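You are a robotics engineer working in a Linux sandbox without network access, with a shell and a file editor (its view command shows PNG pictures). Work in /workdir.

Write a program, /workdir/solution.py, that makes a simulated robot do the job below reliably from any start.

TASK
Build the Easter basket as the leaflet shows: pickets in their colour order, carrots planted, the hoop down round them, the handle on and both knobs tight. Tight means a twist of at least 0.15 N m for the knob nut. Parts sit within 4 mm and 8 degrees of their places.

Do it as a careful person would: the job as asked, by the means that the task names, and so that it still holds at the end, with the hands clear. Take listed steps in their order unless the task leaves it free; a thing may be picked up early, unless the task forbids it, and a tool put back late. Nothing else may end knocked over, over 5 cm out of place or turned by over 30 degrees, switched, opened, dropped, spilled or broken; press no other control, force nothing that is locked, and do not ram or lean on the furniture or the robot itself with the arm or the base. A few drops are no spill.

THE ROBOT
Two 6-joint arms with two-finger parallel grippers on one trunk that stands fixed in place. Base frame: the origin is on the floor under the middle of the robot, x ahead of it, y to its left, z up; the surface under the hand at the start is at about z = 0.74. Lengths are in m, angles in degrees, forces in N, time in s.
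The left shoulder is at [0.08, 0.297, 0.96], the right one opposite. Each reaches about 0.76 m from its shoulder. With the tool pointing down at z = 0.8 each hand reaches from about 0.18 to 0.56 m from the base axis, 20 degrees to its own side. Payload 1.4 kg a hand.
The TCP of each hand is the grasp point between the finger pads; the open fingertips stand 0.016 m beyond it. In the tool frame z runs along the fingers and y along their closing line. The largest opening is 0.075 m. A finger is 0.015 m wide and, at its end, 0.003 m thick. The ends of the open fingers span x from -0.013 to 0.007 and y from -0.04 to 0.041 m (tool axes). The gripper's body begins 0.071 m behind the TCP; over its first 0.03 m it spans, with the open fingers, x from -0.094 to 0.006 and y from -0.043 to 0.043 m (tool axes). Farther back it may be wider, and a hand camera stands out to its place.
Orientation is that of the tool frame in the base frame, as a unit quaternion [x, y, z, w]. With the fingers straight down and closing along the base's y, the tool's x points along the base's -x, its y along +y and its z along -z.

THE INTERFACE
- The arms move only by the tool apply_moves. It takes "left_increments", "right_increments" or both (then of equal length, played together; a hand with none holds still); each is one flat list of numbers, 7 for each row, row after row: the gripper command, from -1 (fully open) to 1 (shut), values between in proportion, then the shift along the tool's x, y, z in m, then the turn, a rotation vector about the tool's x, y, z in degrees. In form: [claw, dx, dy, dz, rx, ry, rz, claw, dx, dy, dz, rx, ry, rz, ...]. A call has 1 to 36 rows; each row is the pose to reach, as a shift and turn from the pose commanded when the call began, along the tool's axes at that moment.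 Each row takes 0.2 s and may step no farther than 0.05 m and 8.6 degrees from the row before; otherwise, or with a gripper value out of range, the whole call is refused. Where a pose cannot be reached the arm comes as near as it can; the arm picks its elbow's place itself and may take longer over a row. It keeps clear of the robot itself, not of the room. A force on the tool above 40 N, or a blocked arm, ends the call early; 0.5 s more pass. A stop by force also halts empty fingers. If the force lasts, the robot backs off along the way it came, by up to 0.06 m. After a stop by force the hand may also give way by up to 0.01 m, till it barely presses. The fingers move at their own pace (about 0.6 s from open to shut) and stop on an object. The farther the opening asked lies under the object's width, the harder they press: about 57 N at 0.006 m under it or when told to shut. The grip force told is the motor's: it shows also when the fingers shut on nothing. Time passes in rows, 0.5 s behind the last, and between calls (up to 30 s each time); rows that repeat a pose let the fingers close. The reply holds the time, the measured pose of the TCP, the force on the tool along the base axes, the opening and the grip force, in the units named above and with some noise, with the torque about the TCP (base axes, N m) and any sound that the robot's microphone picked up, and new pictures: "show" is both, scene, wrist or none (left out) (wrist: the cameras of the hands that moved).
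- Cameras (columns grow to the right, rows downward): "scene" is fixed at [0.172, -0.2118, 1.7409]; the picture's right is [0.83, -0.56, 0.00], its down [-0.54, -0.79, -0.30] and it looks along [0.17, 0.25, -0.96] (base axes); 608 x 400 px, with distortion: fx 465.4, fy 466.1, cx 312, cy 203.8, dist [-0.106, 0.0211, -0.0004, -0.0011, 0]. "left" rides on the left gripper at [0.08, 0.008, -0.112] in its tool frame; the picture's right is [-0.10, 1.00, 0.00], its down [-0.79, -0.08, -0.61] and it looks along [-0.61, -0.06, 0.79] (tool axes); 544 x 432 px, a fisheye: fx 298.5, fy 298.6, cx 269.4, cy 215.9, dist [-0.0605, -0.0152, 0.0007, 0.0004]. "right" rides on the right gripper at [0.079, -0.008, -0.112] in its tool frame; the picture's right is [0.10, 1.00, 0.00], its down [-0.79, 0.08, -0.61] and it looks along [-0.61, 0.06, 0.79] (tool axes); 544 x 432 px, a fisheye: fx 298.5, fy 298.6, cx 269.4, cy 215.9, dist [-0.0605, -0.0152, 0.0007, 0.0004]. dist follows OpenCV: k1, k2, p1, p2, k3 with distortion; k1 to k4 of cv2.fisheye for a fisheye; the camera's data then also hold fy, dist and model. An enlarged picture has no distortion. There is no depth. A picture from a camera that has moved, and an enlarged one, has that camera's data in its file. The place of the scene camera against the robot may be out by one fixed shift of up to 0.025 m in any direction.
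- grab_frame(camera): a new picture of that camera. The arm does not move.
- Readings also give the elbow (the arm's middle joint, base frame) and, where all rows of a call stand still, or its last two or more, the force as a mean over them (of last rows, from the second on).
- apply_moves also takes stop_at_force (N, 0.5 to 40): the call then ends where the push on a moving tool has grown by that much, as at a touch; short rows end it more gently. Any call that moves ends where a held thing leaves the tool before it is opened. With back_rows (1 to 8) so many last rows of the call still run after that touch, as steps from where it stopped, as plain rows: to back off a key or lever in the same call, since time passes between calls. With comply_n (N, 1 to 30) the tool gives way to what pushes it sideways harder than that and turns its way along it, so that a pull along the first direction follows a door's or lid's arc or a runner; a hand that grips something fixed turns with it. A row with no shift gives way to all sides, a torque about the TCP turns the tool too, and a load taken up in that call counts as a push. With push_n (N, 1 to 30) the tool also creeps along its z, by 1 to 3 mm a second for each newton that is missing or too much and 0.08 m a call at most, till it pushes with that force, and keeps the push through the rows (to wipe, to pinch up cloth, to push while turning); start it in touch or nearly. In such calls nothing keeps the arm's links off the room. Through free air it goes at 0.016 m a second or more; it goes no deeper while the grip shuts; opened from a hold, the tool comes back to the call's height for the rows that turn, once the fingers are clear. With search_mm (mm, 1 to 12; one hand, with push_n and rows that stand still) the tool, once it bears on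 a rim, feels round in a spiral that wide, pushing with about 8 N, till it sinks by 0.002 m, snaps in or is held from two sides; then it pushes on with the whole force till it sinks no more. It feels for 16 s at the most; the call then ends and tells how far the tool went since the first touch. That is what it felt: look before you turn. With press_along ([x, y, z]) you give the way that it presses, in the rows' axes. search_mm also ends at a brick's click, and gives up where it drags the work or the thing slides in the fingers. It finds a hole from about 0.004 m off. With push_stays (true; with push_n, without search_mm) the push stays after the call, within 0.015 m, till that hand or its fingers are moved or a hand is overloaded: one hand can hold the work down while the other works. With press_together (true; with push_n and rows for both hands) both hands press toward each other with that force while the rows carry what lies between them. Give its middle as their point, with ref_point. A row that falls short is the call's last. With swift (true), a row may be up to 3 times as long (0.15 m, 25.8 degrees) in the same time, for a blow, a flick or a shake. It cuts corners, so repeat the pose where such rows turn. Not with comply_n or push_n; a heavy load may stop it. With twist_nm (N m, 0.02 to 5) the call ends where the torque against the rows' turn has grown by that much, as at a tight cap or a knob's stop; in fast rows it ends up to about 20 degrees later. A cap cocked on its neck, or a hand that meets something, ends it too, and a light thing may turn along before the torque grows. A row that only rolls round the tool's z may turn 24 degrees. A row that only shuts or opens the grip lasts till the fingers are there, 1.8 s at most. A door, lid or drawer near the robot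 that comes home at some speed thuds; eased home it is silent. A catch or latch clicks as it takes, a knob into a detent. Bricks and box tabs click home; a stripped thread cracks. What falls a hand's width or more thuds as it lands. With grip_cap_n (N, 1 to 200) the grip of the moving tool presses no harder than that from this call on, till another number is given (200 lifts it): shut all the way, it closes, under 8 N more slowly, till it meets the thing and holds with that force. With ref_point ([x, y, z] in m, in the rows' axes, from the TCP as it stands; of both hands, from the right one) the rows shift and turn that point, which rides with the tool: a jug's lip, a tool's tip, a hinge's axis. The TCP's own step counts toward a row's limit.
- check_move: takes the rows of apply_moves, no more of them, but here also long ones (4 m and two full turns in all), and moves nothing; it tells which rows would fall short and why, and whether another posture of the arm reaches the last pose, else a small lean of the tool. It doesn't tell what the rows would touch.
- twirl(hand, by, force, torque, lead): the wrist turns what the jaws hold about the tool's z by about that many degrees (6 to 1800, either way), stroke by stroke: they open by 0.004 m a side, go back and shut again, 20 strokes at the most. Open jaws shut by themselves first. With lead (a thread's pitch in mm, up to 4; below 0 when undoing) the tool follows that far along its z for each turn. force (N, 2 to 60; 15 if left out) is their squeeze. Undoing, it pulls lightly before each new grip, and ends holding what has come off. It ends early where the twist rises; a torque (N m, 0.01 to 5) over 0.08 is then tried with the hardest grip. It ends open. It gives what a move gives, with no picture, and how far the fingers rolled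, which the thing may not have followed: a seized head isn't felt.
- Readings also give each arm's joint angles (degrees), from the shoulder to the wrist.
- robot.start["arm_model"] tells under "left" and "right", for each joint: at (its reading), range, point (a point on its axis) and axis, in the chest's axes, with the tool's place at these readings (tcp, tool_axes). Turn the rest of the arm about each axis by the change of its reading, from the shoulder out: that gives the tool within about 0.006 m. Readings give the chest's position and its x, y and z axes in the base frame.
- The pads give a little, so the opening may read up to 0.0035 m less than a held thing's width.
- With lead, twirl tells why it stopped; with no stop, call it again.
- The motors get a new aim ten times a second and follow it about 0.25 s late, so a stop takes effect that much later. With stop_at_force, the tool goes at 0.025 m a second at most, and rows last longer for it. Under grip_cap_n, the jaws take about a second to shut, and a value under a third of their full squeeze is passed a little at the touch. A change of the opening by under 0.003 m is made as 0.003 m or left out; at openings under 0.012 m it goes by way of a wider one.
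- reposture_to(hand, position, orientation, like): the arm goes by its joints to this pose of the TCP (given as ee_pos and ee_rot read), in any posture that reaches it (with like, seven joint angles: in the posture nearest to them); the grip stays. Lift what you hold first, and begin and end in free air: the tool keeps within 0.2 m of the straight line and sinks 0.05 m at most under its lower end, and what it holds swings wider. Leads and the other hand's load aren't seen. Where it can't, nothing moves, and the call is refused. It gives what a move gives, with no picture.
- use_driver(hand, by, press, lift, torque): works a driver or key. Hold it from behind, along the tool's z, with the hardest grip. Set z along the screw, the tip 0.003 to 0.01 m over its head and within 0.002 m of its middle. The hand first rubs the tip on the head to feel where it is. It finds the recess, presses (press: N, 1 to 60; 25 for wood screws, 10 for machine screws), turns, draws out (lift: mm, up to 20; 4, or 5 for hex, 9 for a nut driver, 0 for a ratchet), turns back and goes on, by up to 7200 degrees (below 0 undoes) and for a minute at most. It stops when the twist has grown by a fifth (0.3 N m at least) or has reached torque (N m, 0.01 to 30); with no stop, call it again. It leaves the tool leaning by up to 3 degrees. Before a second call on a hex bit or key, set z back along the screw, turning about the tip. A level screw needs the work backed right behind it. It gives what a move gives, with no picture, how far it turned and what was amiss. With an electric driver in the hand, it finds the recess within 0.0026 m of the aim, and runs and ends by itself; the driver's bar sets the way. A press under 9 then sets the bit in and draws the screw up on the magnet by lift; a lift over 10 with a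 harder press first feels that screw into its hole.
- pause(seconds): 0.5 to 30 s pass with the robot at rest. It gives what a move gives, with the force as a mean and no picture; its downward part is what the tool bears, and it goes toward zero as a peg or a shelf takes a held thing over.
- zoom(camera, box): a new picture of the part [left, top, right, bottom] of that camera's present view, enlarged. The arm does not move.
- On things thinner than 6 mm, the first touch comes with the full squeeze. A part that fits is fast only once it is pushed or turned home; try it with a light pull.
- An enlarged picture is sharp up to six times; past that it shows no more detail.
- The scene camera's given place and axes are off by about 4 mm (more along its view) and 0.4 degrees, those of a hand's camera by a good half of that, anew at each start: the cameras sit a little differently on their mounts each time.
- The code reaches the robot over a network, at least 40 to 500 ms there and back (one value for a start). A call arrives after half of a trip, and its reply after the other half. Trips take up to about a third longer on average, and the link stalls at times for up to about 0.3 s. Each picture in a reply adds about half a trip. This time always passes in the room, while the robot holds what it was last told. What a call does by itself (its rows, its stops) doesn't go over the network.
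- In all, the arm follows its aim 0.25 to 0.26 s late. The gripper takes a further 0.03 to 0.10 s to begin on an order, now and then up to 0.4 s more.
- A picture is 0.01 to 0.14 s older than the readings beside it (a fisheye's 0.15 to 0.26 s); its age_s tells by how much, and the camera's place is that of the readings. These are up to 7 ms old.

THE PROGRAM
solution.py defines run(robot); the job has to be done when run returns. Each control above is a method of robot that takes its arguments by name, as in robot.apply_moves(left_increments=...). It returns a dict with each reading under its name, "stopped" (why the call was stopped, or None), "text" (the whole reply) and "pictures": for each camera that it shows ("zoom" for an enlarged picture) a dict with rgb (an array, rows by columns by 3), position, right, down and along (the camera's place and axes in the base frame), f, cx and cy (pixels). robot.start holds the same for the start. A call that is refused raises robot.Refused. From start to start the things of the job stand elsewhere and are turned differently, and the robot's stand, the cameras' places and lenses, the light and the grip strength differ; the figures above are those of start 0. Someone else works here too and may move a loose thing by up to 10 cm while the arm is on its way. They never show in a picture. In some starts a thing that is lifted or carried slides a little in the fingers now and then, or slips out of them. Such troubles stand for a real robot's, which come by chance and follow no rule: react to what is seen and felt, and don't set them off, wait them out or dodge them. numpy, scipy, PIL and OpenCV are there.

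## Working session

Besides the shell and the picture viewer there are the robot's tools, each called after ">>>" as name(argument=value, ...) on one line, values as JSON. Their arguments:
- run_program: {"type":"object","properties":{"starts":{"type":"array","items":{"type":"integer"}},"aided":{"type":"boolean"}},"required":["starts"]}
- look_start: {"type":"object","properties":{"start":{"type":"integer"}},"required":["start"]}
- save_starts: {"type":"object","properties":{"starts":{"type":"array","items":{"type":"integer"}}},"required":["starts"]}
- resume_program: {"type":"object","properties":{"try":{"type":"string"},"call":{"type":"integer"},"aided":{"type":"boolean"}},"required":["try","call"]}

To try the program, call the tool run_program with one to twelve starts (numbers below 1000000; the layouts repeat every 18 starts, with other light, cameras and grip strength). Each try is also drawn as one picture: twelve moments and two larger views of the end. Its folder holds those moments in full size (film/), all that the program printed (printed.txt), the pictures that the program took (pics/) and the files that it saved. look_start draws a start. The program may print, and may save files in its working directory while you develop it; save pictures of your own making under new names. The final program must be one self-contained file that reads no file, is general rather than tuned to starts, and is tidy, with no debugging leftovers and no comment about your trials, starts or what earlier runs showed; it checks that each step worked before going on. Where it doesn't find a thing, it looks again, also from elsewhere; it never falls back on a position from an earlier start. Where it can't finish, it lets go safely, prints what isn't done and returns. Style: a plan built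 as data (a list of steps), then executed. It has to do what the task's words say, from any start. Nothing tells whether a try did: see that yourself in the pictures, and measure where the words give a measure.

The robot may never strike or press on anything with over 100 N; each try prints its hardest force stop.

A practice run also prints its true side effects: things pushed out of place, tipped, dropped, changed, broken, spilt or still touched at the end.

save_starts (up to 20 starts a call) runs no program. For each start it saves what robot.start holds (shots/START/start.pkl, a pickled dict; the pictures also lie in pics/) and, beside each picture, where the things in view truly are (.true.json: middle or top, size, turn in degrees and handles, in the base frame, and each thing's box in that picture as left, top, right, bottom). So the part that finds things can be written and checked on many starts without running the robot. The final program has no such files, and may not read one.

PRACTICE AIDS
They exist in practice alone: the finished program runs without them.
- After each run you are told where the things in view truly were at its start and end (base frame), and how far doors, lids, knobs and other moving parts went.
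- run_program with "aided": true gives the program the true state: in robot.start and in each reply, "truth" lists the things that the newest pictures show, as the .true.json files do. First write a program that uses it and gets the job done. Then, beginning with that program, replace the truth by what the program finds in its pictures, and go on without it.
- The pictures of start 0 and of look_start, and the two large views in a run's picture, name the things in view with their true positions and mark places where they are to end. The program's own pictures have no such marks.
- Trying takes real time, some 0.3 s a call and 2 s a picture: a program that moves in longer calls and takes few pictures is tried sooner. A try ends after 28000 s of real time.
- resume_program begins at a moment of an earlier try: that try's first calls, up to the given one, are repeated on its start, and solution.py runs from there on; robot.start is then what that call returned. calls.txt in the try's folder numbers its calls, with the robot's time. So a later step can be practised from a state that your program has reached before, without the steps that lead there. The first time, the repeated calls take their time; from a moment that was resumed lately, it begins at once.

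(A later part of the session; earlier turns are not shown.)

```bash
cd /workdir && cat src/h_plan.py
```

```text
# ---------------------------------------------------------------- choosing hands, grasps and stops on the way

Miss = collections.namedtuple("Miss", "x y height lean turn")


class Seat:
    """A pose in a host (None: the room) to which a thing is lowered.

    `levels` are the heights above it (mm) at which the thing passes an edge, `release` the one at which it is let go,
    `marks` the points of the thing that must meet their holes or posts, `over_post` whether they meet posts,
    `spin` the degrees by which the thing is then turned clockwise, and `lift` how high above all edges it comes.
    """

    def __init__(self, host, at, levels=(), release=0.0, marks=((0, 0, 0),), over_post=False, spin=0, kind=None, lift=16):
        self.host, self.at, self.levels, self.release = host, at, levels, release
        self.marks, self.over_post, self.spin, self.kind = np.array(marks, float), over_post, spin, kind
        self.lift, self.hover = lift, max(levels, default=0) + lift
        self.leeway, self.failures = 3.3 if host and not release else 6.5, 0

    def pose(self):
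        return self.host.pose() @ self.at if self.host else self.at

    def miss(self, thing):
        """How far the thing is off, in mm and degrees."""
        off = inverse(self.pose()) @ thing.pose()
        turned = wrapped(yaw_of(off), 360 / len(thing.kind.variants)) * (not thing.kind.round)
        return Miss(*off[:3, 3] / MM, lean_of(off), turned)

    def righted(self, thing):
        """The pose of a thing that leans in here, were it stood upright on its foot."""
        off = inverse(self.pose()) @ thing.pose()
        return self.pose() @ shift(*off[:3, 3]) @ about("z", yaw_of(off))

    def has(self, thing):
        """Whether the thing sits here. Only a carrot has the play to tip so far that its middle is out of place."""
        miss, off = self.miss(thing), np.linalg.norm(thing.middle() - carry(self.pose(), thing.shape.middle))
        upright = off < 4 * MM and miss.lean < 7.5 if thing.name == "carrot" else np.hypot(miss.lean, miss.turn) < 10
        return thing.seat is self and np.linalg.norm(miss[:3]) < 3.5 and upright

    def next_aim(self, blocked):
        """The offset (x, y, turn) at which the thing will likeliest go in, given those at which it did not."""
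        def near(a, b):
            d = (a[:, None] - b)[..., None]
            x, y, _ = self.marks.T * DEG
            return np.hypot(d[..., 0, :] - d[..., 2, :] * y, d[..., 1, :] + d[..., 2, :] * x).max(-1) < 0.6

        if not blocked:
            return np.zeros(3)
        offsets = np.random.default_rng(0).normal(size=(900, 3)) * (1, 1, 0.4 * (len(self.marks) > 1))
        offsets *= 0.6 + 0.04 * len(blocked)
        return offsets[np.argmax(near(offsets, offsets) @ 0.25 ** near(offsets, np.array(blocked)).sum(1))]


@functools.lru_cache(maxsize=None)
def hand_corners(opening):
    """The points of the hand that may be its lowest, one to a column."""
    fingers = [(x, opening / 2 + y, z) for x, y, z in ((6, 2.8, 16), (-3, 2.8, 16), (-21, 5, -4))]
    body = [(-96, 43, -47), (6, 43, -60), (104, 24, -114), (-82, 27, -205)]
    return np.array([(x * MM, y * side * MM, z * MM, 1) for side in (-1, 1) for x, y, z in fingers + body]).T


def reach_costs(hand, seats, grasps, variants, margin=2.5, floor=TABLE - 0.5 * MM):
    """How ill each grasp suits the arm at each seat, in each of the thing's equal turns; infinite if not at all."""
    poses = np.array([at_mm(z=seat.release) @ seat.pose() for seat in seats])
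    tools = poses[:, None, None] @ (variants @ np.array([g.at for g in grasps])[:, None])
    above = np.array([at_mm(z=seat.hover - seat.release) for seat in seats])[:, None, None] @ tools
    behind = tools @ np.array([at_mm(z=-g.approach) for g in grasps])[:, None]
    slack = np.min([hand.slack(t) for t in (tools, above, behind)], 0)
    cost = np.array([g.cost for g in grasps])[:, None] + (2.5, 6) @ np.exp(-np.maximum(slack, 0)[..., None, :] / ((6,), (2.5,)))
    lowest = (tools[..., 2, :] @ np.array([hand_corners(g.open) for g in grasps])).min(-1)
    cost = np.where((slack > margin) & (lowest > floor), cost, np.inf)
    for k, seat in enumerate(seats):
        if seat.spin:
            cost[k] = np.max([np.roll(cost[k], n, -1) for n in range(seat.spin * len(variants) // 360 + 1)], 0)
    return cost


def narrowness(room_of, cloud, place, seat, grasp, variant):
    """How ill the nearness of the cloud suits a hand that comes to a thing at a place, turns it there and goes."""
    tool = place @ variant @ grasp.at
    room = room_of(open_hand(round(grasp.width)), tool, cloud, 10 * MM, floor=-1)
    for near in (tool, tool @ at_mm(z=-grasp.approach / 2), tool @ at_mm(z=-grasp.approach),
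                 *(at_mm(z=h) @ tool for h in np.arange(seat.hover - seat.release, 0, -20)),
                 *(place @ about("z", -a) @ variant @ grasp.at for a in range(seat.spin, 0, -15))):
        room = min(room, room_of(open_hand(round(grasp.open)), near, cloud, 10 * MM, floor=-1))
        if room < 1.5 * MM:
            return np.inf
    return 5 * (1 - room / (10 * MM)) ** 2


def crowding(cell, hand, thing, seat, grasp, variant, cloud):
    """How ill a grasp suits the surroundings of a seat: how near it comes to them, and how much they hide."""
    place = at_mm(z=seat.release) @ seat.pose()
    riders = [carry(place @ inverse(thing.pose()) @ t.pose(), t.shape.skin) for t in cell.riders(thing)]
    cost = narrowness(hand.room, np.vstack([cloud, *riders]), place, seat, grasp, variant)
    if cost == np.inf:
        return cost
    camera = at_mm(z=8) @ place @ variant @ grasp.at @ cell.mounts[hand.name]
    screens = [screen for screen in cell.screens(camera, thing) if not screen[2]]
    outline = Outline(cell.lenses[hand.name], thing.shape, inverse(camera) @ at_mm(z=8) @ place, screens, 1)
    return cost + 6 * max(0.85 - outline.count / max(outline.whole, 1), 0)


@functools.lru_cache(maxsize=None)
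def open_hand(opening):
    return Body([(hand_shape(opening), np.eye(4))])


def plan_moves(cell, thing, goal, stops=(), hooks=()):
    """The cheapest way to get a thing to its goal: its cost, and (seat, hand, grasp, variant) for each take and put."""
    hands, laden = list(cell.hands.values()), bool(cell.riders(thing))
    grasps = hooks or [grasp for grasp in thing.kind.grasps if not (laden and grasp.rough)]
    variants = thing.kind.variants[:1 if laden or hooks else None]
    seats = [Seat(None, thing.pose(), [thing.depth()], lift=goal.lift), goal, *stops]
    costs = np.stack([reach_costs(hand, seats, grasps, variants) for hand in hands], 1)
    if thing.parent in hands:
        grasps.append(copy.copy(thing.parent.grasp))
        grasps[-1].at, grasps[-1].cost = inverse(thing.at), 0.0
        held = [reach_costs(hand, seats, grasps[-1:], variants, 0 if hand is thing.parent else np.inf, TABLE - 4 * MM)
                for hand in hands]
        costs = np.concatenate([costs, np.stack(held, 1)], 2)
        costs[0] = np.inf
        costs[0, hands.index(thing.parent), -1, 0] = 0
        costs[1, :, -1] += 5 * thing.parent.failures
    costs[1] += np.array([3.0 * bool(g.rough and goal.host) for g in grasps])[:, None]
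    costs[2:] += np.array([2.0 * bool(seat.kind) + 5 * seat.failures for seat in stops]).reshape(-1, 1, 1, 1)
    checked, cloud = costs == 0, cell.hindrances(thing)
    for distrust in np.linspace(0.2, 20, 2500):
        hoped = costs + distrust * ~checked
        best = hoped.min(-1).reshape(len(seats), -1)
        to_go = np.where(np.arange(len(seats)) == 1, 0, np.inf)
        for _ in range(4):
            holding = (best + to_go[:, None]).min(0)
            to_go[2:] = (best[2:] + holding).min(1) + 7
        total, here, moves = (best[0] + holding).min(), 0, []
        if not np.isfinite(total):
            break
        while here != 1 and len(moves) < 10:
            way = (best[here] + holding).argmin()
            there = (best[:, way] + to_go).argmin()
            moves += [(s, *divmod(way, len(grasps))) for s in (here, there)]
            here = there
        moves = [(*move, hoped[move].argmin()) for move in moves]
        if all(checked[move] for move in moves):
            return total, [(seats[s], hands[h], grasps[g], variants[v]) for s, h, g, v in moves]
        for s, h, g, v in {move for move in moves if not checked[move]}:
            costs[s, h, g, v] += crowding(cell, hands[h], thing, seats[s], grasps[g], variants[v], cloud)
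            checked[s, h, g, v] = True
    return np.inf, []


def plan_touch(cell, thing, grasps, spin=0):
    """The best way to work on a thing that stays in its seat: the cost, the hand, the grasp and the variant."""
    hands, variants, cloud = list(cell.hands.values()), thing.kind.variants, cell.scenery(thing)
    seat, best = Seat(thing.seat.host, thing.seat.at, spin=spin), (np.inf, None, None, None)
    seats = [seat] if spin else [seat, Seat(None, thing.leaning(grasps[0].at[2, 3]), lift=0)]
    costs = np.array([reach_costs(hand, seats, grasps, variants).max(0) for hand in hands])
    for h, g, v in zip(*np.unravel_index(np.argsort(costs, None), costs.shape)):
        if costs[h, g, v] < best[0]:
            cost = costs[h, g, v] + crowding(cell, hands[h], thing, seat, grasps[g], variants[v], cloud)
            if cost < best[0] and not spin:
                cost += narrowness(hands[h].room, cloud, thing.leaning(grasps[g].at[2, 3]), seat, grasps[g], variants[v])
            best = min(best, (cost, hands[h], grasps[g], variants[v]), key=lambda way: way[0])
    return best


def table_room(cell, without):
    """For each cell of AREA, how far it is from all things but one, and from unknown table."""
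    def filled(points):
        image = np.zeros(AREA.shape[:2], np.uint8)
        return cv2.fillConvexPoly(image, cv2.convexHull(np.stack(cell_of(points)[::-1], -1).astype(np.int32)), 1)

    free = cv2.dilate(filled(cell.ground), np.ones((9, 9), np.uint8))
    for thing in cell.things:
        if thing.found and thing.parent is None and thing not in (without, cell.trunk, cell.backdrop):
            free[filled(thing.corners()) > 0] = 0
    return cv2.distanceTransform(free, cv2.DIST_L2, 5) * GRID


def resting_places(room, kind, rest, stride, turns):
    """Poses all over the table in which a thing could rest, and the room that each leaves round it."""
    footprint = np.unique(np.rint(carry(rest, kind.shape.skin)[:, :2] / (2 * GRID)), axis=0) * 2 * GRID
    spots = AREA[::stride, ::stride][room[::stride, ::stride] > 0]
    poses = [lying(x, y, yaw) @ rest for yaw in turns for x, y in spots]
    left = [room[cell_of(spots[:, None] + footprint @ about("z", yaw)[:2, :2].T)].min(1) for yaw in turns]
    return np.array(poses), np.concatenate(left)
```

```bash
cd /workdir && cat src/i_job.py src/f_hand.py
```

```text
# ---------------------------------------------------------------- the work

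class Lost(Trouble):
    """A thing is not where it was believed to be."""

    def __init__(self, thing):
        super().__init__(f"the {thing.name} is not where it was")
        thing.found = False


SEATED = doubt((0.4, 0.4, 0.4), (1.5, 1.5, 1.0))
LOOKOUTS = ((0.30, 0.23, 0, -5), (0.30, 0.04, -15, -5), (0.42, 0.12, -10, 12))
SPARE_LOOKOUTS = ((0.36, 0.30, -60, 10), (0.34, -0.02, 30, 10), (0.45, 0.2, -90, 20), (0.27, 0.12, -70, 0))
KIT_AREA = (np.linalg.norm(AREA, axis=-1) < 0.7) & (abs(AREA[..., 1] + 0.04) < 0.42)
SUPPORT = {True: 1, None: 0, False: -1}


class Finder:
    """Finds the things of the kit, at first and whenever one has got away."""

    def __init__(self, robot):
        self.cell = cell = Cell(robot)
        self.hands = list(cell.hands.values())
        self.loose = [cell.add(kind) for kind in ("base", "picket rack", "carrot rack", "hoop", "handle", "knob nut", "knob nut")]
        self.base, self.picket_rack, self.carrot_rack = self.loose[:3]
        self.pickets = [cell.add(colour + " picket") for colour in COLOURS * 2]
        self.carrots = [cell.add("carrot") for _ in RACK_HOLES]
        self.rack_slots = [Seat(self.picket_rack, at, [12.7]) for at in RACK_SLOTS]
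        self.rack_holes = [Seat(self.carrot_rack, at, [12.7]) for at in RACK_HOLES]
        self.goals = []
        for thing, seat in zip(self.pickets + self.carrots, self.rack_slots + self.rack_holes):
            self.settle(thing, seat)

    @staticmethod
    def settle(thing, seat, offset=np.eye(4)):
        thing.put(seat.host, seat.at @ offset, SEATED)
        thing.seat = seat

    def partner(self, hand):
        return self.hands[hand is self.hands[0]]

    def rise(self, hand):
        """Straight up, till the hand and what it holds are above the whole kit."""
        low = carry(hand.pose(), hand.body().corners)[:, 2].min()
        for height in np.diff(np.linspace(0, max(TABLE + 0.2 - low, 0), 3)):
            if height > 5 * MM:
                hand.glide(hand.raised(hand.pose(), height), 12 * MM)

    def scene_views(self, middles, size):
        for hand in self.hands:
            self.rise(hand)
            hand.park()
        for middle in middles:
            yield self.cell.view("scene", np.r_[middle[:2], TABLE] + ring(size / 2, 0))

    def lookout_views(self, lookouts, hands, high=False):
        for hand in hands:
            for x, y, yaw, tilt in lookouts:
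                tool = shift(x, y * hand.side, 0.97) @ grasp_frame(yaw * hand.side, tilt)
                try:
                    hand.travel(hand.raised(tool, 0.07 * bool(high or hand.held())), None if hand.held() else 75)
                except Trouble:
                    continue
                yield self.wide_view(hand)
            hand.park()

    def wide_view(self, hand):
        view = self.cell.view(hand.name)
        if not hand.held():
            self.cell.measure_fingers(view)
        self.cell.check_bearings(view)
        return view

    def take_in(self, view, support):
        """Look for the loose things that are still missing; for the others, count whether a hand's view bears them out."""
        for thing in sorted(self.loose, key=lambda t: not t.found):
            if thing.found:
                support[thing] += SUPPORT[self.cell.measure(view, thing)] * (view.camera != "scene")
            elif self.cell.spot(view, thing, KIT_AREA, thing.kind.rests[:1]):
                support[thing] = 0
            for rider in self.cell.riders(thing):
                rider.found = thing.found

    def sort_pickets(self, view, colours):
        """Add what a view shows of each colour over each slot of the rack. Returns the least of it for any picket's slot."""
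        back = inverse(self.cell.cameras[view.camera].pose())
        tops = np.array([carry(back @ seat.pose(), block((-6, 0, 6), (0,), (68, 74, 80)) * MM) for seat in self.rack_slots])
        colours += [(sampled(view.painted(c), view.project(tops)) * view.shows(tops)).mean(1) for c in COLOURS * 2]
        colours *= self.picket_rack.found
        rows, slots = linear_sum_assignment(-colours)
        for picket, slot in zip(self.pickets, slots):
            self.settle(picket, self.rack_slots[slot])
        return colours[rows, slots].min()

    def survey(self):
        """Find everything, and let both arms learn their errors from it."""
        colours, support, sorting = np.zeros((8, 8)), collections.Counter(), 0.0
        usual = self.scene_views([(0.42, y) for y in (0.15, -0.03, -0.21)], 0.5), self.lookout_views(LOOKOUTS, self.hands[::-1])
        for views in (itertools.chain(*usual), self.lookout_views(SPARE_LOOKOUTS, self.hands)):
            for view in views:
                self.take_in(view, support)
                sorting = self.sort_pickets(view, colours)
            for thing in self.loose:
                thing.found &= support[thing] >= 0
            missing = [thing.name for thing in self.loose if not thing.found]
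            if not missing and sorting > 0.7:
                break
        if missing:
            raise Trouble("not found: " + ", ".join(missing))
        self.cell.note_ground(*self.loose)

    def free_seats(self, thing):
        """The empty slots or holes that the thing would go into."""
        family = next((group for group in (self.pickets, self.carrots) if thing in group), [thing])
        seats = self.rack_slots if thing in self.pickets else self.rack_holes if thing in self.carrots else []
        seats = seats + [goal for goal in self.goals if goal.kind in [t.kind for t in family]]
        return [seat for seat in seats if self.occupant(seat) in (None, thing)]

    def occupant(self, seat):
        return next((thing for thing in self.cell.things if thing.seat is seat), None)

    def near_views(self, point):
        for hand in self.hands:
            if np.linalg.norm((hand.pose()[:3, 3] - point)[:2]) < 0.25:
                self.rise(hand)
                yield self.wide_view(hand)

    def views_of(self, thing, middle):
        """Two slanting views from close by."""
        x, y = middle[0], abs(middle[1])
        lookouts = [(np.clip(x - 0.06, 0.27, 0.5), y - 0.06 * side, 45 * side, 0) for side in (-1, 1)]
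        return self.lookout_views(lookouts, [self.hands[int(middle[1] < 0)]], high=thing.shape.size > SMALL)

    def search(self, thing, last):
        """Look for a thing on the table and in the seats, from one place after another, till a second view bears it out."""
        distance, hands = np.linalg.norm(AREA - last[:2], axis=-1), sorted(self.hands, key=lambda hand: -hand.side * last[1])
        views = self.near_views(last), self.scene_views([last], 0.36), self.lookout_views(LOOKOUTS + SPARE_LOOKOUTS, hands)
        for k, view in enumerate(itertools.chain(*views)):
            self.measure_rest(view, thing)
            verdict = thing.found and self.cell.measure(view, thing)
            if verdict:
                break
            if verdict is False:
                thing.found, allowed = False, distance < 0.15 + 0.04 * k + 0.3 * thing.fallen
                self.cell.spot(view, thing, allowed, thing.kind.rests, self.free_seats(thing))
        return thing.found

    def trace(self, thing, last):
        """Find a thing that may have fallen onto others, however it lies, from several views together."""
        cell, poll = self.cell, Poll(thing.kind, self.cell.floor(thing))
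        views, aim = itertools.chain(self.near_views(last), self.scene_views([last], 0.6)), None
        for _ in range(4):
            for view in views:
                self.measure_rest(view, thing)
                poll.add(view, cell.cameras[view.camera].pose(), cell.votes(view, thing))
            at, share = poll.winner()
            thing.put(None, at, np.zeros((6, 6)))
            thing.found = share > 0.2
            last = thing.middle() if thing.found else last
            if aim is not None and np.linalg.norm(last - aim) < 0.05:
                break
            views, aim = self.views_of(thing, last), last
        if not thing.found:
            return False
        thing.found, flat = False, thing.kind.laid_down(at)
        seats = [seat for seat in self.free_seats(thing) if np.linalg.norm((seat.pose()[:3, 3] - last)[:2]) < 0.03]
        if abs(carry(flat, thing.shape.corners) - thing.corners()).max() < 8 * MM:
            thing.put(None, flat, doubt_at(pose(flat[:3, :3]), (3, 3, 0.2), (0.05, 0.05, 4)))
            thing.found = bool(cell.measure(view, thing) or thing.shape.size < SMALL)
        elif not (cell.spot(view, thing, 0 * KIT_AREA, (), seats) and poll.gathered(thing.pose()) > 0.9 * poll.gathered(at)):
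            thing.put(None, at, doubt_at(shift(*-thing.shape.middle), 2, 4))
            thing.askew = thing.found = bool(cell.measure(view, thing) or thing.shape.size < SMALL)
            thing.fallen |= thing.askew
        return thing.found

    def locate(self, thing):
        """Find a thing again that is not where it was."""
        last, ways = thing.middle(), [self.search] + [self.trace] * (thing not in self.loose[:3])
        thing.put(None, thing.pose(), np.zeros((6, 6)))
        if not any(way(thing, last) for way in ways[::-1 if thing.fallen and thing.shape.size < SMALL else 1]):
            raise Trouble(f"the {thing.name} is nowhere to be seen")
        thing.false_alarms += np.linalg.norm(thing.middle() - last) < 5 * MM
        if not thing.seat and not thing.askew:
            self.cell.note_ground(thing)

    def measure_rest(self, view, *known):
        """Measure all that stands on the table, but for these things."""
        for thing in self.loose:
            if thing.found and thing.parent is None and thing not in known:
                self.cell.measure(view, thing)

    def call_witness(self, worker, marks, *bound_for):
        """Bring the idle hand to where its camera sees the marks from another side, clear of the poses that the worker
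        is bound for; None if there is no such place."""
        hand = self.partner(worker)
        if hand.held():
            return None
        middle, cloud, things, options = marks.mean(0), self.cell.scenery(hand), cKDTree(self.cell.scenery(worker)), []
        berth, margin = np.vstack([worker.berth(tool) for tool in (worker.pose(), *bound_for)]), 3 * MM
        first = unit((middle - self.cell.cameras[worker.name].pose()[:3, 3]) * (1, 1, 0))
        for yaw, dip, distance in itertools.product(range(0, 360, 15), (15, 25, 35, 45), (0.25, 0.3, 0.35, 0.42)):
            sight = (about("z", yaw) @ about("y", dip))[:3, 0]
            eye, frame = middle - distance * sight, grasp_frame(yaw, 68 - dip)
            tool = shift(*eye) @ frame @ shift(*-self.cell.mounts[hand.name][:3, 3])
            options.append((abs(sight @ first) + dip / 80 + 2 * distance, eye, tool))
        slack = hand.slack(np.array([tool for _, _, tool in options]))
        for _, eye, tool in sorted(itertools.compress(options, slack > 4), key=lambda option: option[0]):
            rays = np.linspace(marks + (eye - marks) * 0.12, middle + (eye - middle) * 0.5, 30).reshape(-1, 3)
            if (hand.room(open_hand(75), tool, cloud, 50 * MM) > 45 * MM and things.query(rays)[0].min() > 12 * MM
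                    and hand.room(open_hand(75), tool, berth, 60 * MM, floor=0) > margin
                    and worker.room(open_hand(round(worker.width)), worker.pose(), rays) > 5 * MM):
                with contextlib.suppress(Trouble):
                    hand.travel(tool, 75)
                    nearer = shift(*unit(tool[:3, 3] - middle) * 6 * MM)
                    if not any(worker.barred(nearer @ goal) for goal in bound_for):
                        return hand
                margin += 10 * MM
        hand.park()
        return None

    def look(self, hand, *things, marks=None):
        """Measure things with a hand's camera, enlarged on the marks if there are any. Raises if one is gone."""
        things, seen = [thing for thing in things if thing], [None]
        if marks is not None:
            view = self.cell.view(hand.name, marks)
            seen = [self.cell.measure(view, thing) for thing in things]
        if marks is None or False in seen:
            view = self.wide_view(hand)
            seen = [self.cell.measure(view, thing) for thing in things]
            self.measure_rest(view, *things)
        if False in seen:
            raise Lost(things[seen.index(False)])
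        return all(seen)


# ---------------------------------------------------------------- moving

class Trouble(Exception):
    """A step did not go as meant; it may be tried again."""


class Stopped(Trouble):
    """The robot ended a move early."""


class Cornered(Stopped):
    """The arm has come up against the robot's own body."""


def told_pose(reply, hand):
    return pose(Rotation.from_quat(reply[hand + "_ee_rot"]).as_matrix(), reply[hand + "_ee_pos"])


class Hand(Arm):
    """An arm with its gripper, led so that the friction of its joints is made up for."""

    FRICTION = np.array([0.25, 0.33, 0.48, 0.55, 0.49, 0.39])
    FRICTION_PER_LOAD = np.array([0, 0.06, 0, 0, 0, 0])
    STIFFNESS = np.array([80, 80, 80, 10, 10, 10]) * DEG
    MOST_STRAIN = 12

    def __init__(self, cell, name, reply):
        super().__init__(cell.belief, name, joints_for(name, told_pose(reply, name)))
        self.cell, self.aim, self.opening = cell, told_pose(reply, name), 75.0
        self.lead = np.array([-self.FRICTION, self.FRICTION]) + (0, -0.05, -0.15, 0, 0, 0)
        self.side = 1 if name == "left" else -1
        self.grasp, self.failures, self.press = None, 0, 0.0
        self.read(reply)

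    def read(self, reply):
        self.moved_to(joints_for(self.name, told_pose(reply, self.name)))
        self.width, self.squeeze = reply[self.name + "_width"] / MM, reply[self.name + "_grip_force"]
        self.force, self.moment = np.array(reply[self.name + "_force"]), np.array(reply[self.name + "_moment"])

    def held(self):
        return next((t for t in self.cell.things if t.parent is self), None)

    def holds(self, grasp):
        return grasp.holding[0] < self.width < grasp.holding[1] and self.squeeze > 4

    def body(self, opening=None):
        parts = [(hand_shape(round(self.width if opening is None else opening)), np.eye(4))]
        return Body(parts + [(t.shape, inverse(self.pose()) @ t.pose()) for t in self.cell.riders(self)])

    def berth(self, tool):
        """Points round the hand at that pose and round its forearm, as far out as the robot keeps the other arm away."""
        _, _, elbow, wrist, *_, told = links(self.name, self.reading_for(tool))
        forearm = np.linspace(elbow[:3, 3], wrist[:3, 3], 12)[:, None] + BALL * 77 * MM
        return np.vstack([carry(told, berth_shape(round(self.width / 25) * 25).skin), *forearm])

    def slack(self, tools):
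        """Degrees left to the nearest joint limit at these true poses."""
        offset, footing = self.error.reshape(-1, 6)[[0, 4]] * self.spread[[0, 4]]
        return slack_of(joints_for(self.name, shift(*-footing[:3]) @ tools) - offset)

    def room(self, body, tool, cloud, enough=30 * MM, floor=TABLE):
        """How far the hand at that pose, and the end of its forearm, stay from the cloud and the table.

        The robot guards its trunk by the motors' readings, so the pose that these would tell must be clear of it, too.
        """
        frames = links(self.name, joints_for(self.name, tool))
        forearm = np.linspace(frames[3][:3, 3], frames[2][:3, 3], 6)[:3]
        near = cloud[cloud[:, 2] > forearm[:, 2].min() - 40 * MM - enough]
        apart = np.linalg.norm(near[:, None] - forearm, axis=-1).min(initial=1.0)
        rooms = [body.clearance(tool, cloud, enough, floor), apart - 40 * MM]
        if tool[0, 3] < 0.33:
            rooms.append(body.clearance(tool_at(self.name, self.reading_for(tool)), self.cell.trunk.shape.skin, enough, -1))
        return min(rooms)

    def burden(self):
        """Where in tool axes the weight of what is held acts, and that weight."""
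        solids = [(solid.weight, carry(inverse(self.pose()) @ t.pose(), solid.middle))
                  for t in self.cell.riders(self) for solid in t.shape.solids]
        total = sum(weight for weight, _ in solids)
        return sum((weight / total * at for weight, at in solids), np.zeros(3)), total

    def aims(self, path):
        """The commands that bring the joints through these readings, and the way each joint goes last."""
        self.load = middle, weight = self.burden()
        rest, way, aims = self.q.copy(), np.zeros(6), []
        for q in path:
            moves = abs(q - rest) > 0.025
            way, rest = np.where(moves, np.sign(q - rest), way), np.where(moves, q, rest)
            give = levers(self.name, q) / self.STIFFNESS[:, None]
            press = min(self.press, self.MOST_STRAIN / abs(give[:, 2]).max())
            strain = give @ np.r_[0, 0, weight - press, np.cross(tool_at(self.name, q)[:3, :3] @ middle, (0, 0, weight))]
            friction = (self.lead[1] - self.lead[0]) / 2 + self.FRICTION_PER_LOAD * abs(self.weight_on_joints(q))
            aim = rest + strain + self.lead.mean(0) + way * friction
            aims.append(tool_at(self.name, np.clip(aim, JOINT_LOW - 2, JOINT_HIGH + 2)))
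        return aims, way

    def send(self, aims, opening=None, **options):
        """Command these poses, one row each."""
        todo, self.opening = list(aims), self.opening if opening is None else opening
        longest = np.array([0.048, 8.3 * DEG]) * (3 if options.get("swift") else 1)
        while todo:
            rows, last = [], np.zeros(6)
            while todo and len(rows) < 36 * 7 and np.linalg.norm(last[3:]) < 179 * DEG - longest[1]:
                step = gap(self.aim, todo[0])
                size = max(*np.linalg.norm((step - last).reshape(2, 3), axis=1) / longest, 1)
                last = last + (step - last) / size
                todo = todo if size > 1 else todo[1:]
                rows += [1 - self.opening / 37.5, *last[:3], *last[3:] / DEG]
            reply = self.cell.call("apply_moves", **{self.name + "_increments": [float(v) for v in rows]}, **options)
            self.aim = nudged(self.aim, last)
            behind = np.linalg.norm(gap(self.aim, tool_at(self.name, self.q)).reshape(2, 3), axis=1)
            if reply["stopped"] or "short" in reply["text"] or (behind / (1 + self.press / 12) > (70 * MM, 15 * DEG)).any():
                self.aim = tool_at(self.name, self.q)
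                if "commanded pose is now" not in reply["text"]:
                    self.begin_anew()
                reason = Cornered if "robot's body" in reply["text"] else Stopped
                raise reason(f"the {self.name} arm stopped: {reply['stopped'] or 'it fell short'}")

    def barred(self, tool):
        """Whether the robot would stop this arm short of that pose for the other arm's sake."""
        step = gap(self.aim, self.aims([self.reading_for(tool)])[0][0])
        row = [float(v) for v in (1 - self.opening / 37.5, *step[:3], *step[3:] / DEG)]
        return "other arm" in self.cell.call("check_move", **{self.name + "_increments": row})["text"]

    def begin_anew(self):
        """Make the present pose the commanded one."""
        turned = Rotation.from_matrix(self.aim[:3, :3]).as_quat()
        self.cell.call("reposture_to", hand=self.name, position=self.aim[:3, 3].tolist(), orientation=turned.tolist())

    def sidestep(self):
        """Get a little away from the robot's own body, to the side that has the most room."""
        body, cloud = self.body(), self.cell.cloud(self)
        steps = [shift(*unit(np.array(way)) * 10 * MM) for way in itertools.product((0, 1), (-1, 0, 1), (0, 1)) if any(way)]
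        for step in sorted(steps, key=lambda step: -self.room(body, step @ self.pose(), cloud)):
            with contextlib.suppress(Cornered):
                return self.send([step @ self.aim])

    def follow(self, path, opening=None, free=False, press=0.0, **options):
        """Go through these joint readings, pressing down with a force; in free air, learn from what is missing at the end."""
        if slack_of(np.array(path)).min() < min(-2, slack_of(self.q) - 0.5):
            raise Trouble("out of reach")
        self.press = press
        (aims, way), moved = self.aims(path), abs(path[-1] - self.q) > 0.5
        try:
            self.send(aims, opening, **options)
        except Cornered:
            self.sidestep()
            raise
        if abs(path[-1] - self.q).max() > 8:
            self.ease()
            raise Stopped(f"the {self.name} arm is held back")
        if free:
            self.lead += np.clip(path[-1] - self.q, -0.4, 0.4) * moved * np.where([way < 0, way > 0], 0.3, 0.1)

    def line(self, target, stride):
        """Joint readings along a straight line to a true pose, that far apart."""
        start = self.pose()
        step = gap(start, target)
        n = int(max(np.linalg.norm(step[:3]), np.linalg.norm(step[3:]) * 0.15) / stride) + 1
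        play = np.clip(self.play + (self.reading_for(target, self.play) - self.q) / 0.15, -1, 1)
        return [self.reading_for(blend(start, target, k / n), play) for k in range(1, n + 1)]

    def sweep(self, tools, **options):
        """Go through these true poses, one to a row."""
        path, play = [self.q], self.play
        for tool in tools:
            play = np.clip(play + (self.reading_for(tool, play) - path[-1]) / 0.15, -1, 1)
            path.append(self.reading_for(tool, play))
        self.follow(path[1:], **options)

    def glide(self, target, stride=6 * MM, free=False, **options):
        self.follow(self.line(target, stride), free=free, **options)

    def grip(self, opening, **options):
        self.send([self.aim], opening, **options)

    def ease(self):
        """Stop pressing on whatever is touched."""
        self.follow([self.q])

    def raised(self, tool, height):
        """That much higher, with the fingers swung outward or inward as far as the reach asks."""
        out = unit((tool[:3, 3] - SHOULDER_AT[self.name]) * (1, 1, 0))
        tools = np.array([pose(turn(np.cross(out, (0, 0, a * DEG))) @ tool[:3, :3], tool[:3, 3] + (0, 0, height))
                          for a in sorted(range(-30, 70, 2), key=abs)])
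        slack = self.slack(tools)
        return tools[np.argmax(slack >= min(3, slack.max()))]

    def detours(self, target):
        """Lists of poses by which the hand might get to the target, the plainest first."""
        start, rng = self.pose(), np.random.default_rng(0)
        ends = sorted((start[2, 3], target[2, 3]))
        yield [target]
        for top in (ends[0] + 0.03, ends[0] + 0.06, *(ends[1] + np.array([0.02, 0.04, 0.07, 0.1, 0.13, 0.16, 0.2]))):
            up, down = ([self.raised(end, h) for h in np.linspace(0, top - end[2, 3], int((top - end[2, 3]) / 0.03) + 2)[1:]]
                        if top > end[2, 3] else [] for end in (start, target))
            yield up + down[::-1] + [target]
        for _ in range(150):
            up, down = ([self.raised(shift(*aside * part) @ end, rise * part) for part in (0.3, 1)]
                        for end, aside, rise in zip((start, target), rng.normal(size=(2, 2)) * 0.04, rng.uniform(0.03, 0.2, 2)))
            yield up + down[::-1] + [target]

    def level_ways(self, target):
        """The detours that keep the held thing upright, in steps so short that it stays so between them."""
        for vias in self.detours(target):
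            if all(lean_of(via @ self.held().at) < 2.5 for via in vias):
                yield [blend(a, b, k / 12) for a, b in zip([self.pose()] + vias, vias) for k in range(1, 13)]

    def route(self, target, opening):
        """Joint readings, one to a row, of a way to the target that keeps clear of everything; slow for the laden base."""
        body, cloud, laden = self.body(max(self.width, opening)), self.cell.cloud(self), len(self.cell.riders(self)) > 1
        ends = [(end[:3, 3], self.room(body, end, cloud)) for end in (self.pose(), target)]
        swing = max(0.12, np.linalg.norm(body.corners[body.corners[:, 2] > -0.05], axis=1).max())

        def rows(widening, vias):
            path, here = [], self.q
            for via in vias:
                there, part = self.reading_for(via), 0.0
                if slack_of(there) < -1.5:
                    return None
                step = gap(tool_at(self.name, here), tool_at(self.name, there))
                sweep = np.linalg.norm(step.reshape(2, 3), axis=1) @ (1, swing)
                while part < 1:
                    tool = self.truly(here + (there - here) * part, self.play)
                    room = self.room(body, tool, cloud, 50 * MM)
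                    wanted = [min(0.7 * c, c) - MM + widening * np.linalg.norm(tool[:3, 3] - p) for p, c in ends]
                    if room < min(14 * MM, *wanted):
                        return None
                    stride = 5 * MM if laden else max(0.8 * room, 6 * MM)
                    part = min(1, part + min(stride / (sweep + 1e-6), 7 / (abs(there - here).max() + 1e-6)))
                    path.append(here + (there - here) * part)
                here = there
            return path

        ways = (rows(widening, vias) for widening in (0.15, 0.07, 0.02) for vias in self.detours(target))
        if laden:
            ways = itertools.chain((rows(0.07, vias) for vias in self.level_ways(target)), ways)
        path = next(filter(None, ways), None)
        if path is None:
            raise Trouble("no free way")
        return path

    def travel(self, target, opening=None):
        """Go to a pose by a free way. The fingers open meanwhile, or at its end if they lack the room at its start."""
        opening = self.opening if opening is None else opening
        if opening < self.opening - 20:
            self.grip(opening)
        cramped = opening > self.opening and self.room(self.body(opening), self.pose(), self.cell.cloud(self)) < 10 * MM
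        meanwhile = self.opening if cramped else opening
        path = self.route(target, meanwhile)
        self.follow(path + path[-1:], meanwhile, free=True)
        if cramped:
            self.grip(opening)

    def park(self):
        rest = shift(0.25, 0.45 * self.side, 1.0) @ grasp_frame(30 * self.side)
        if np.linalg.norm(gap(self.pose(), rest)[:3]) > 0.05:
            self.travel(rest)
```

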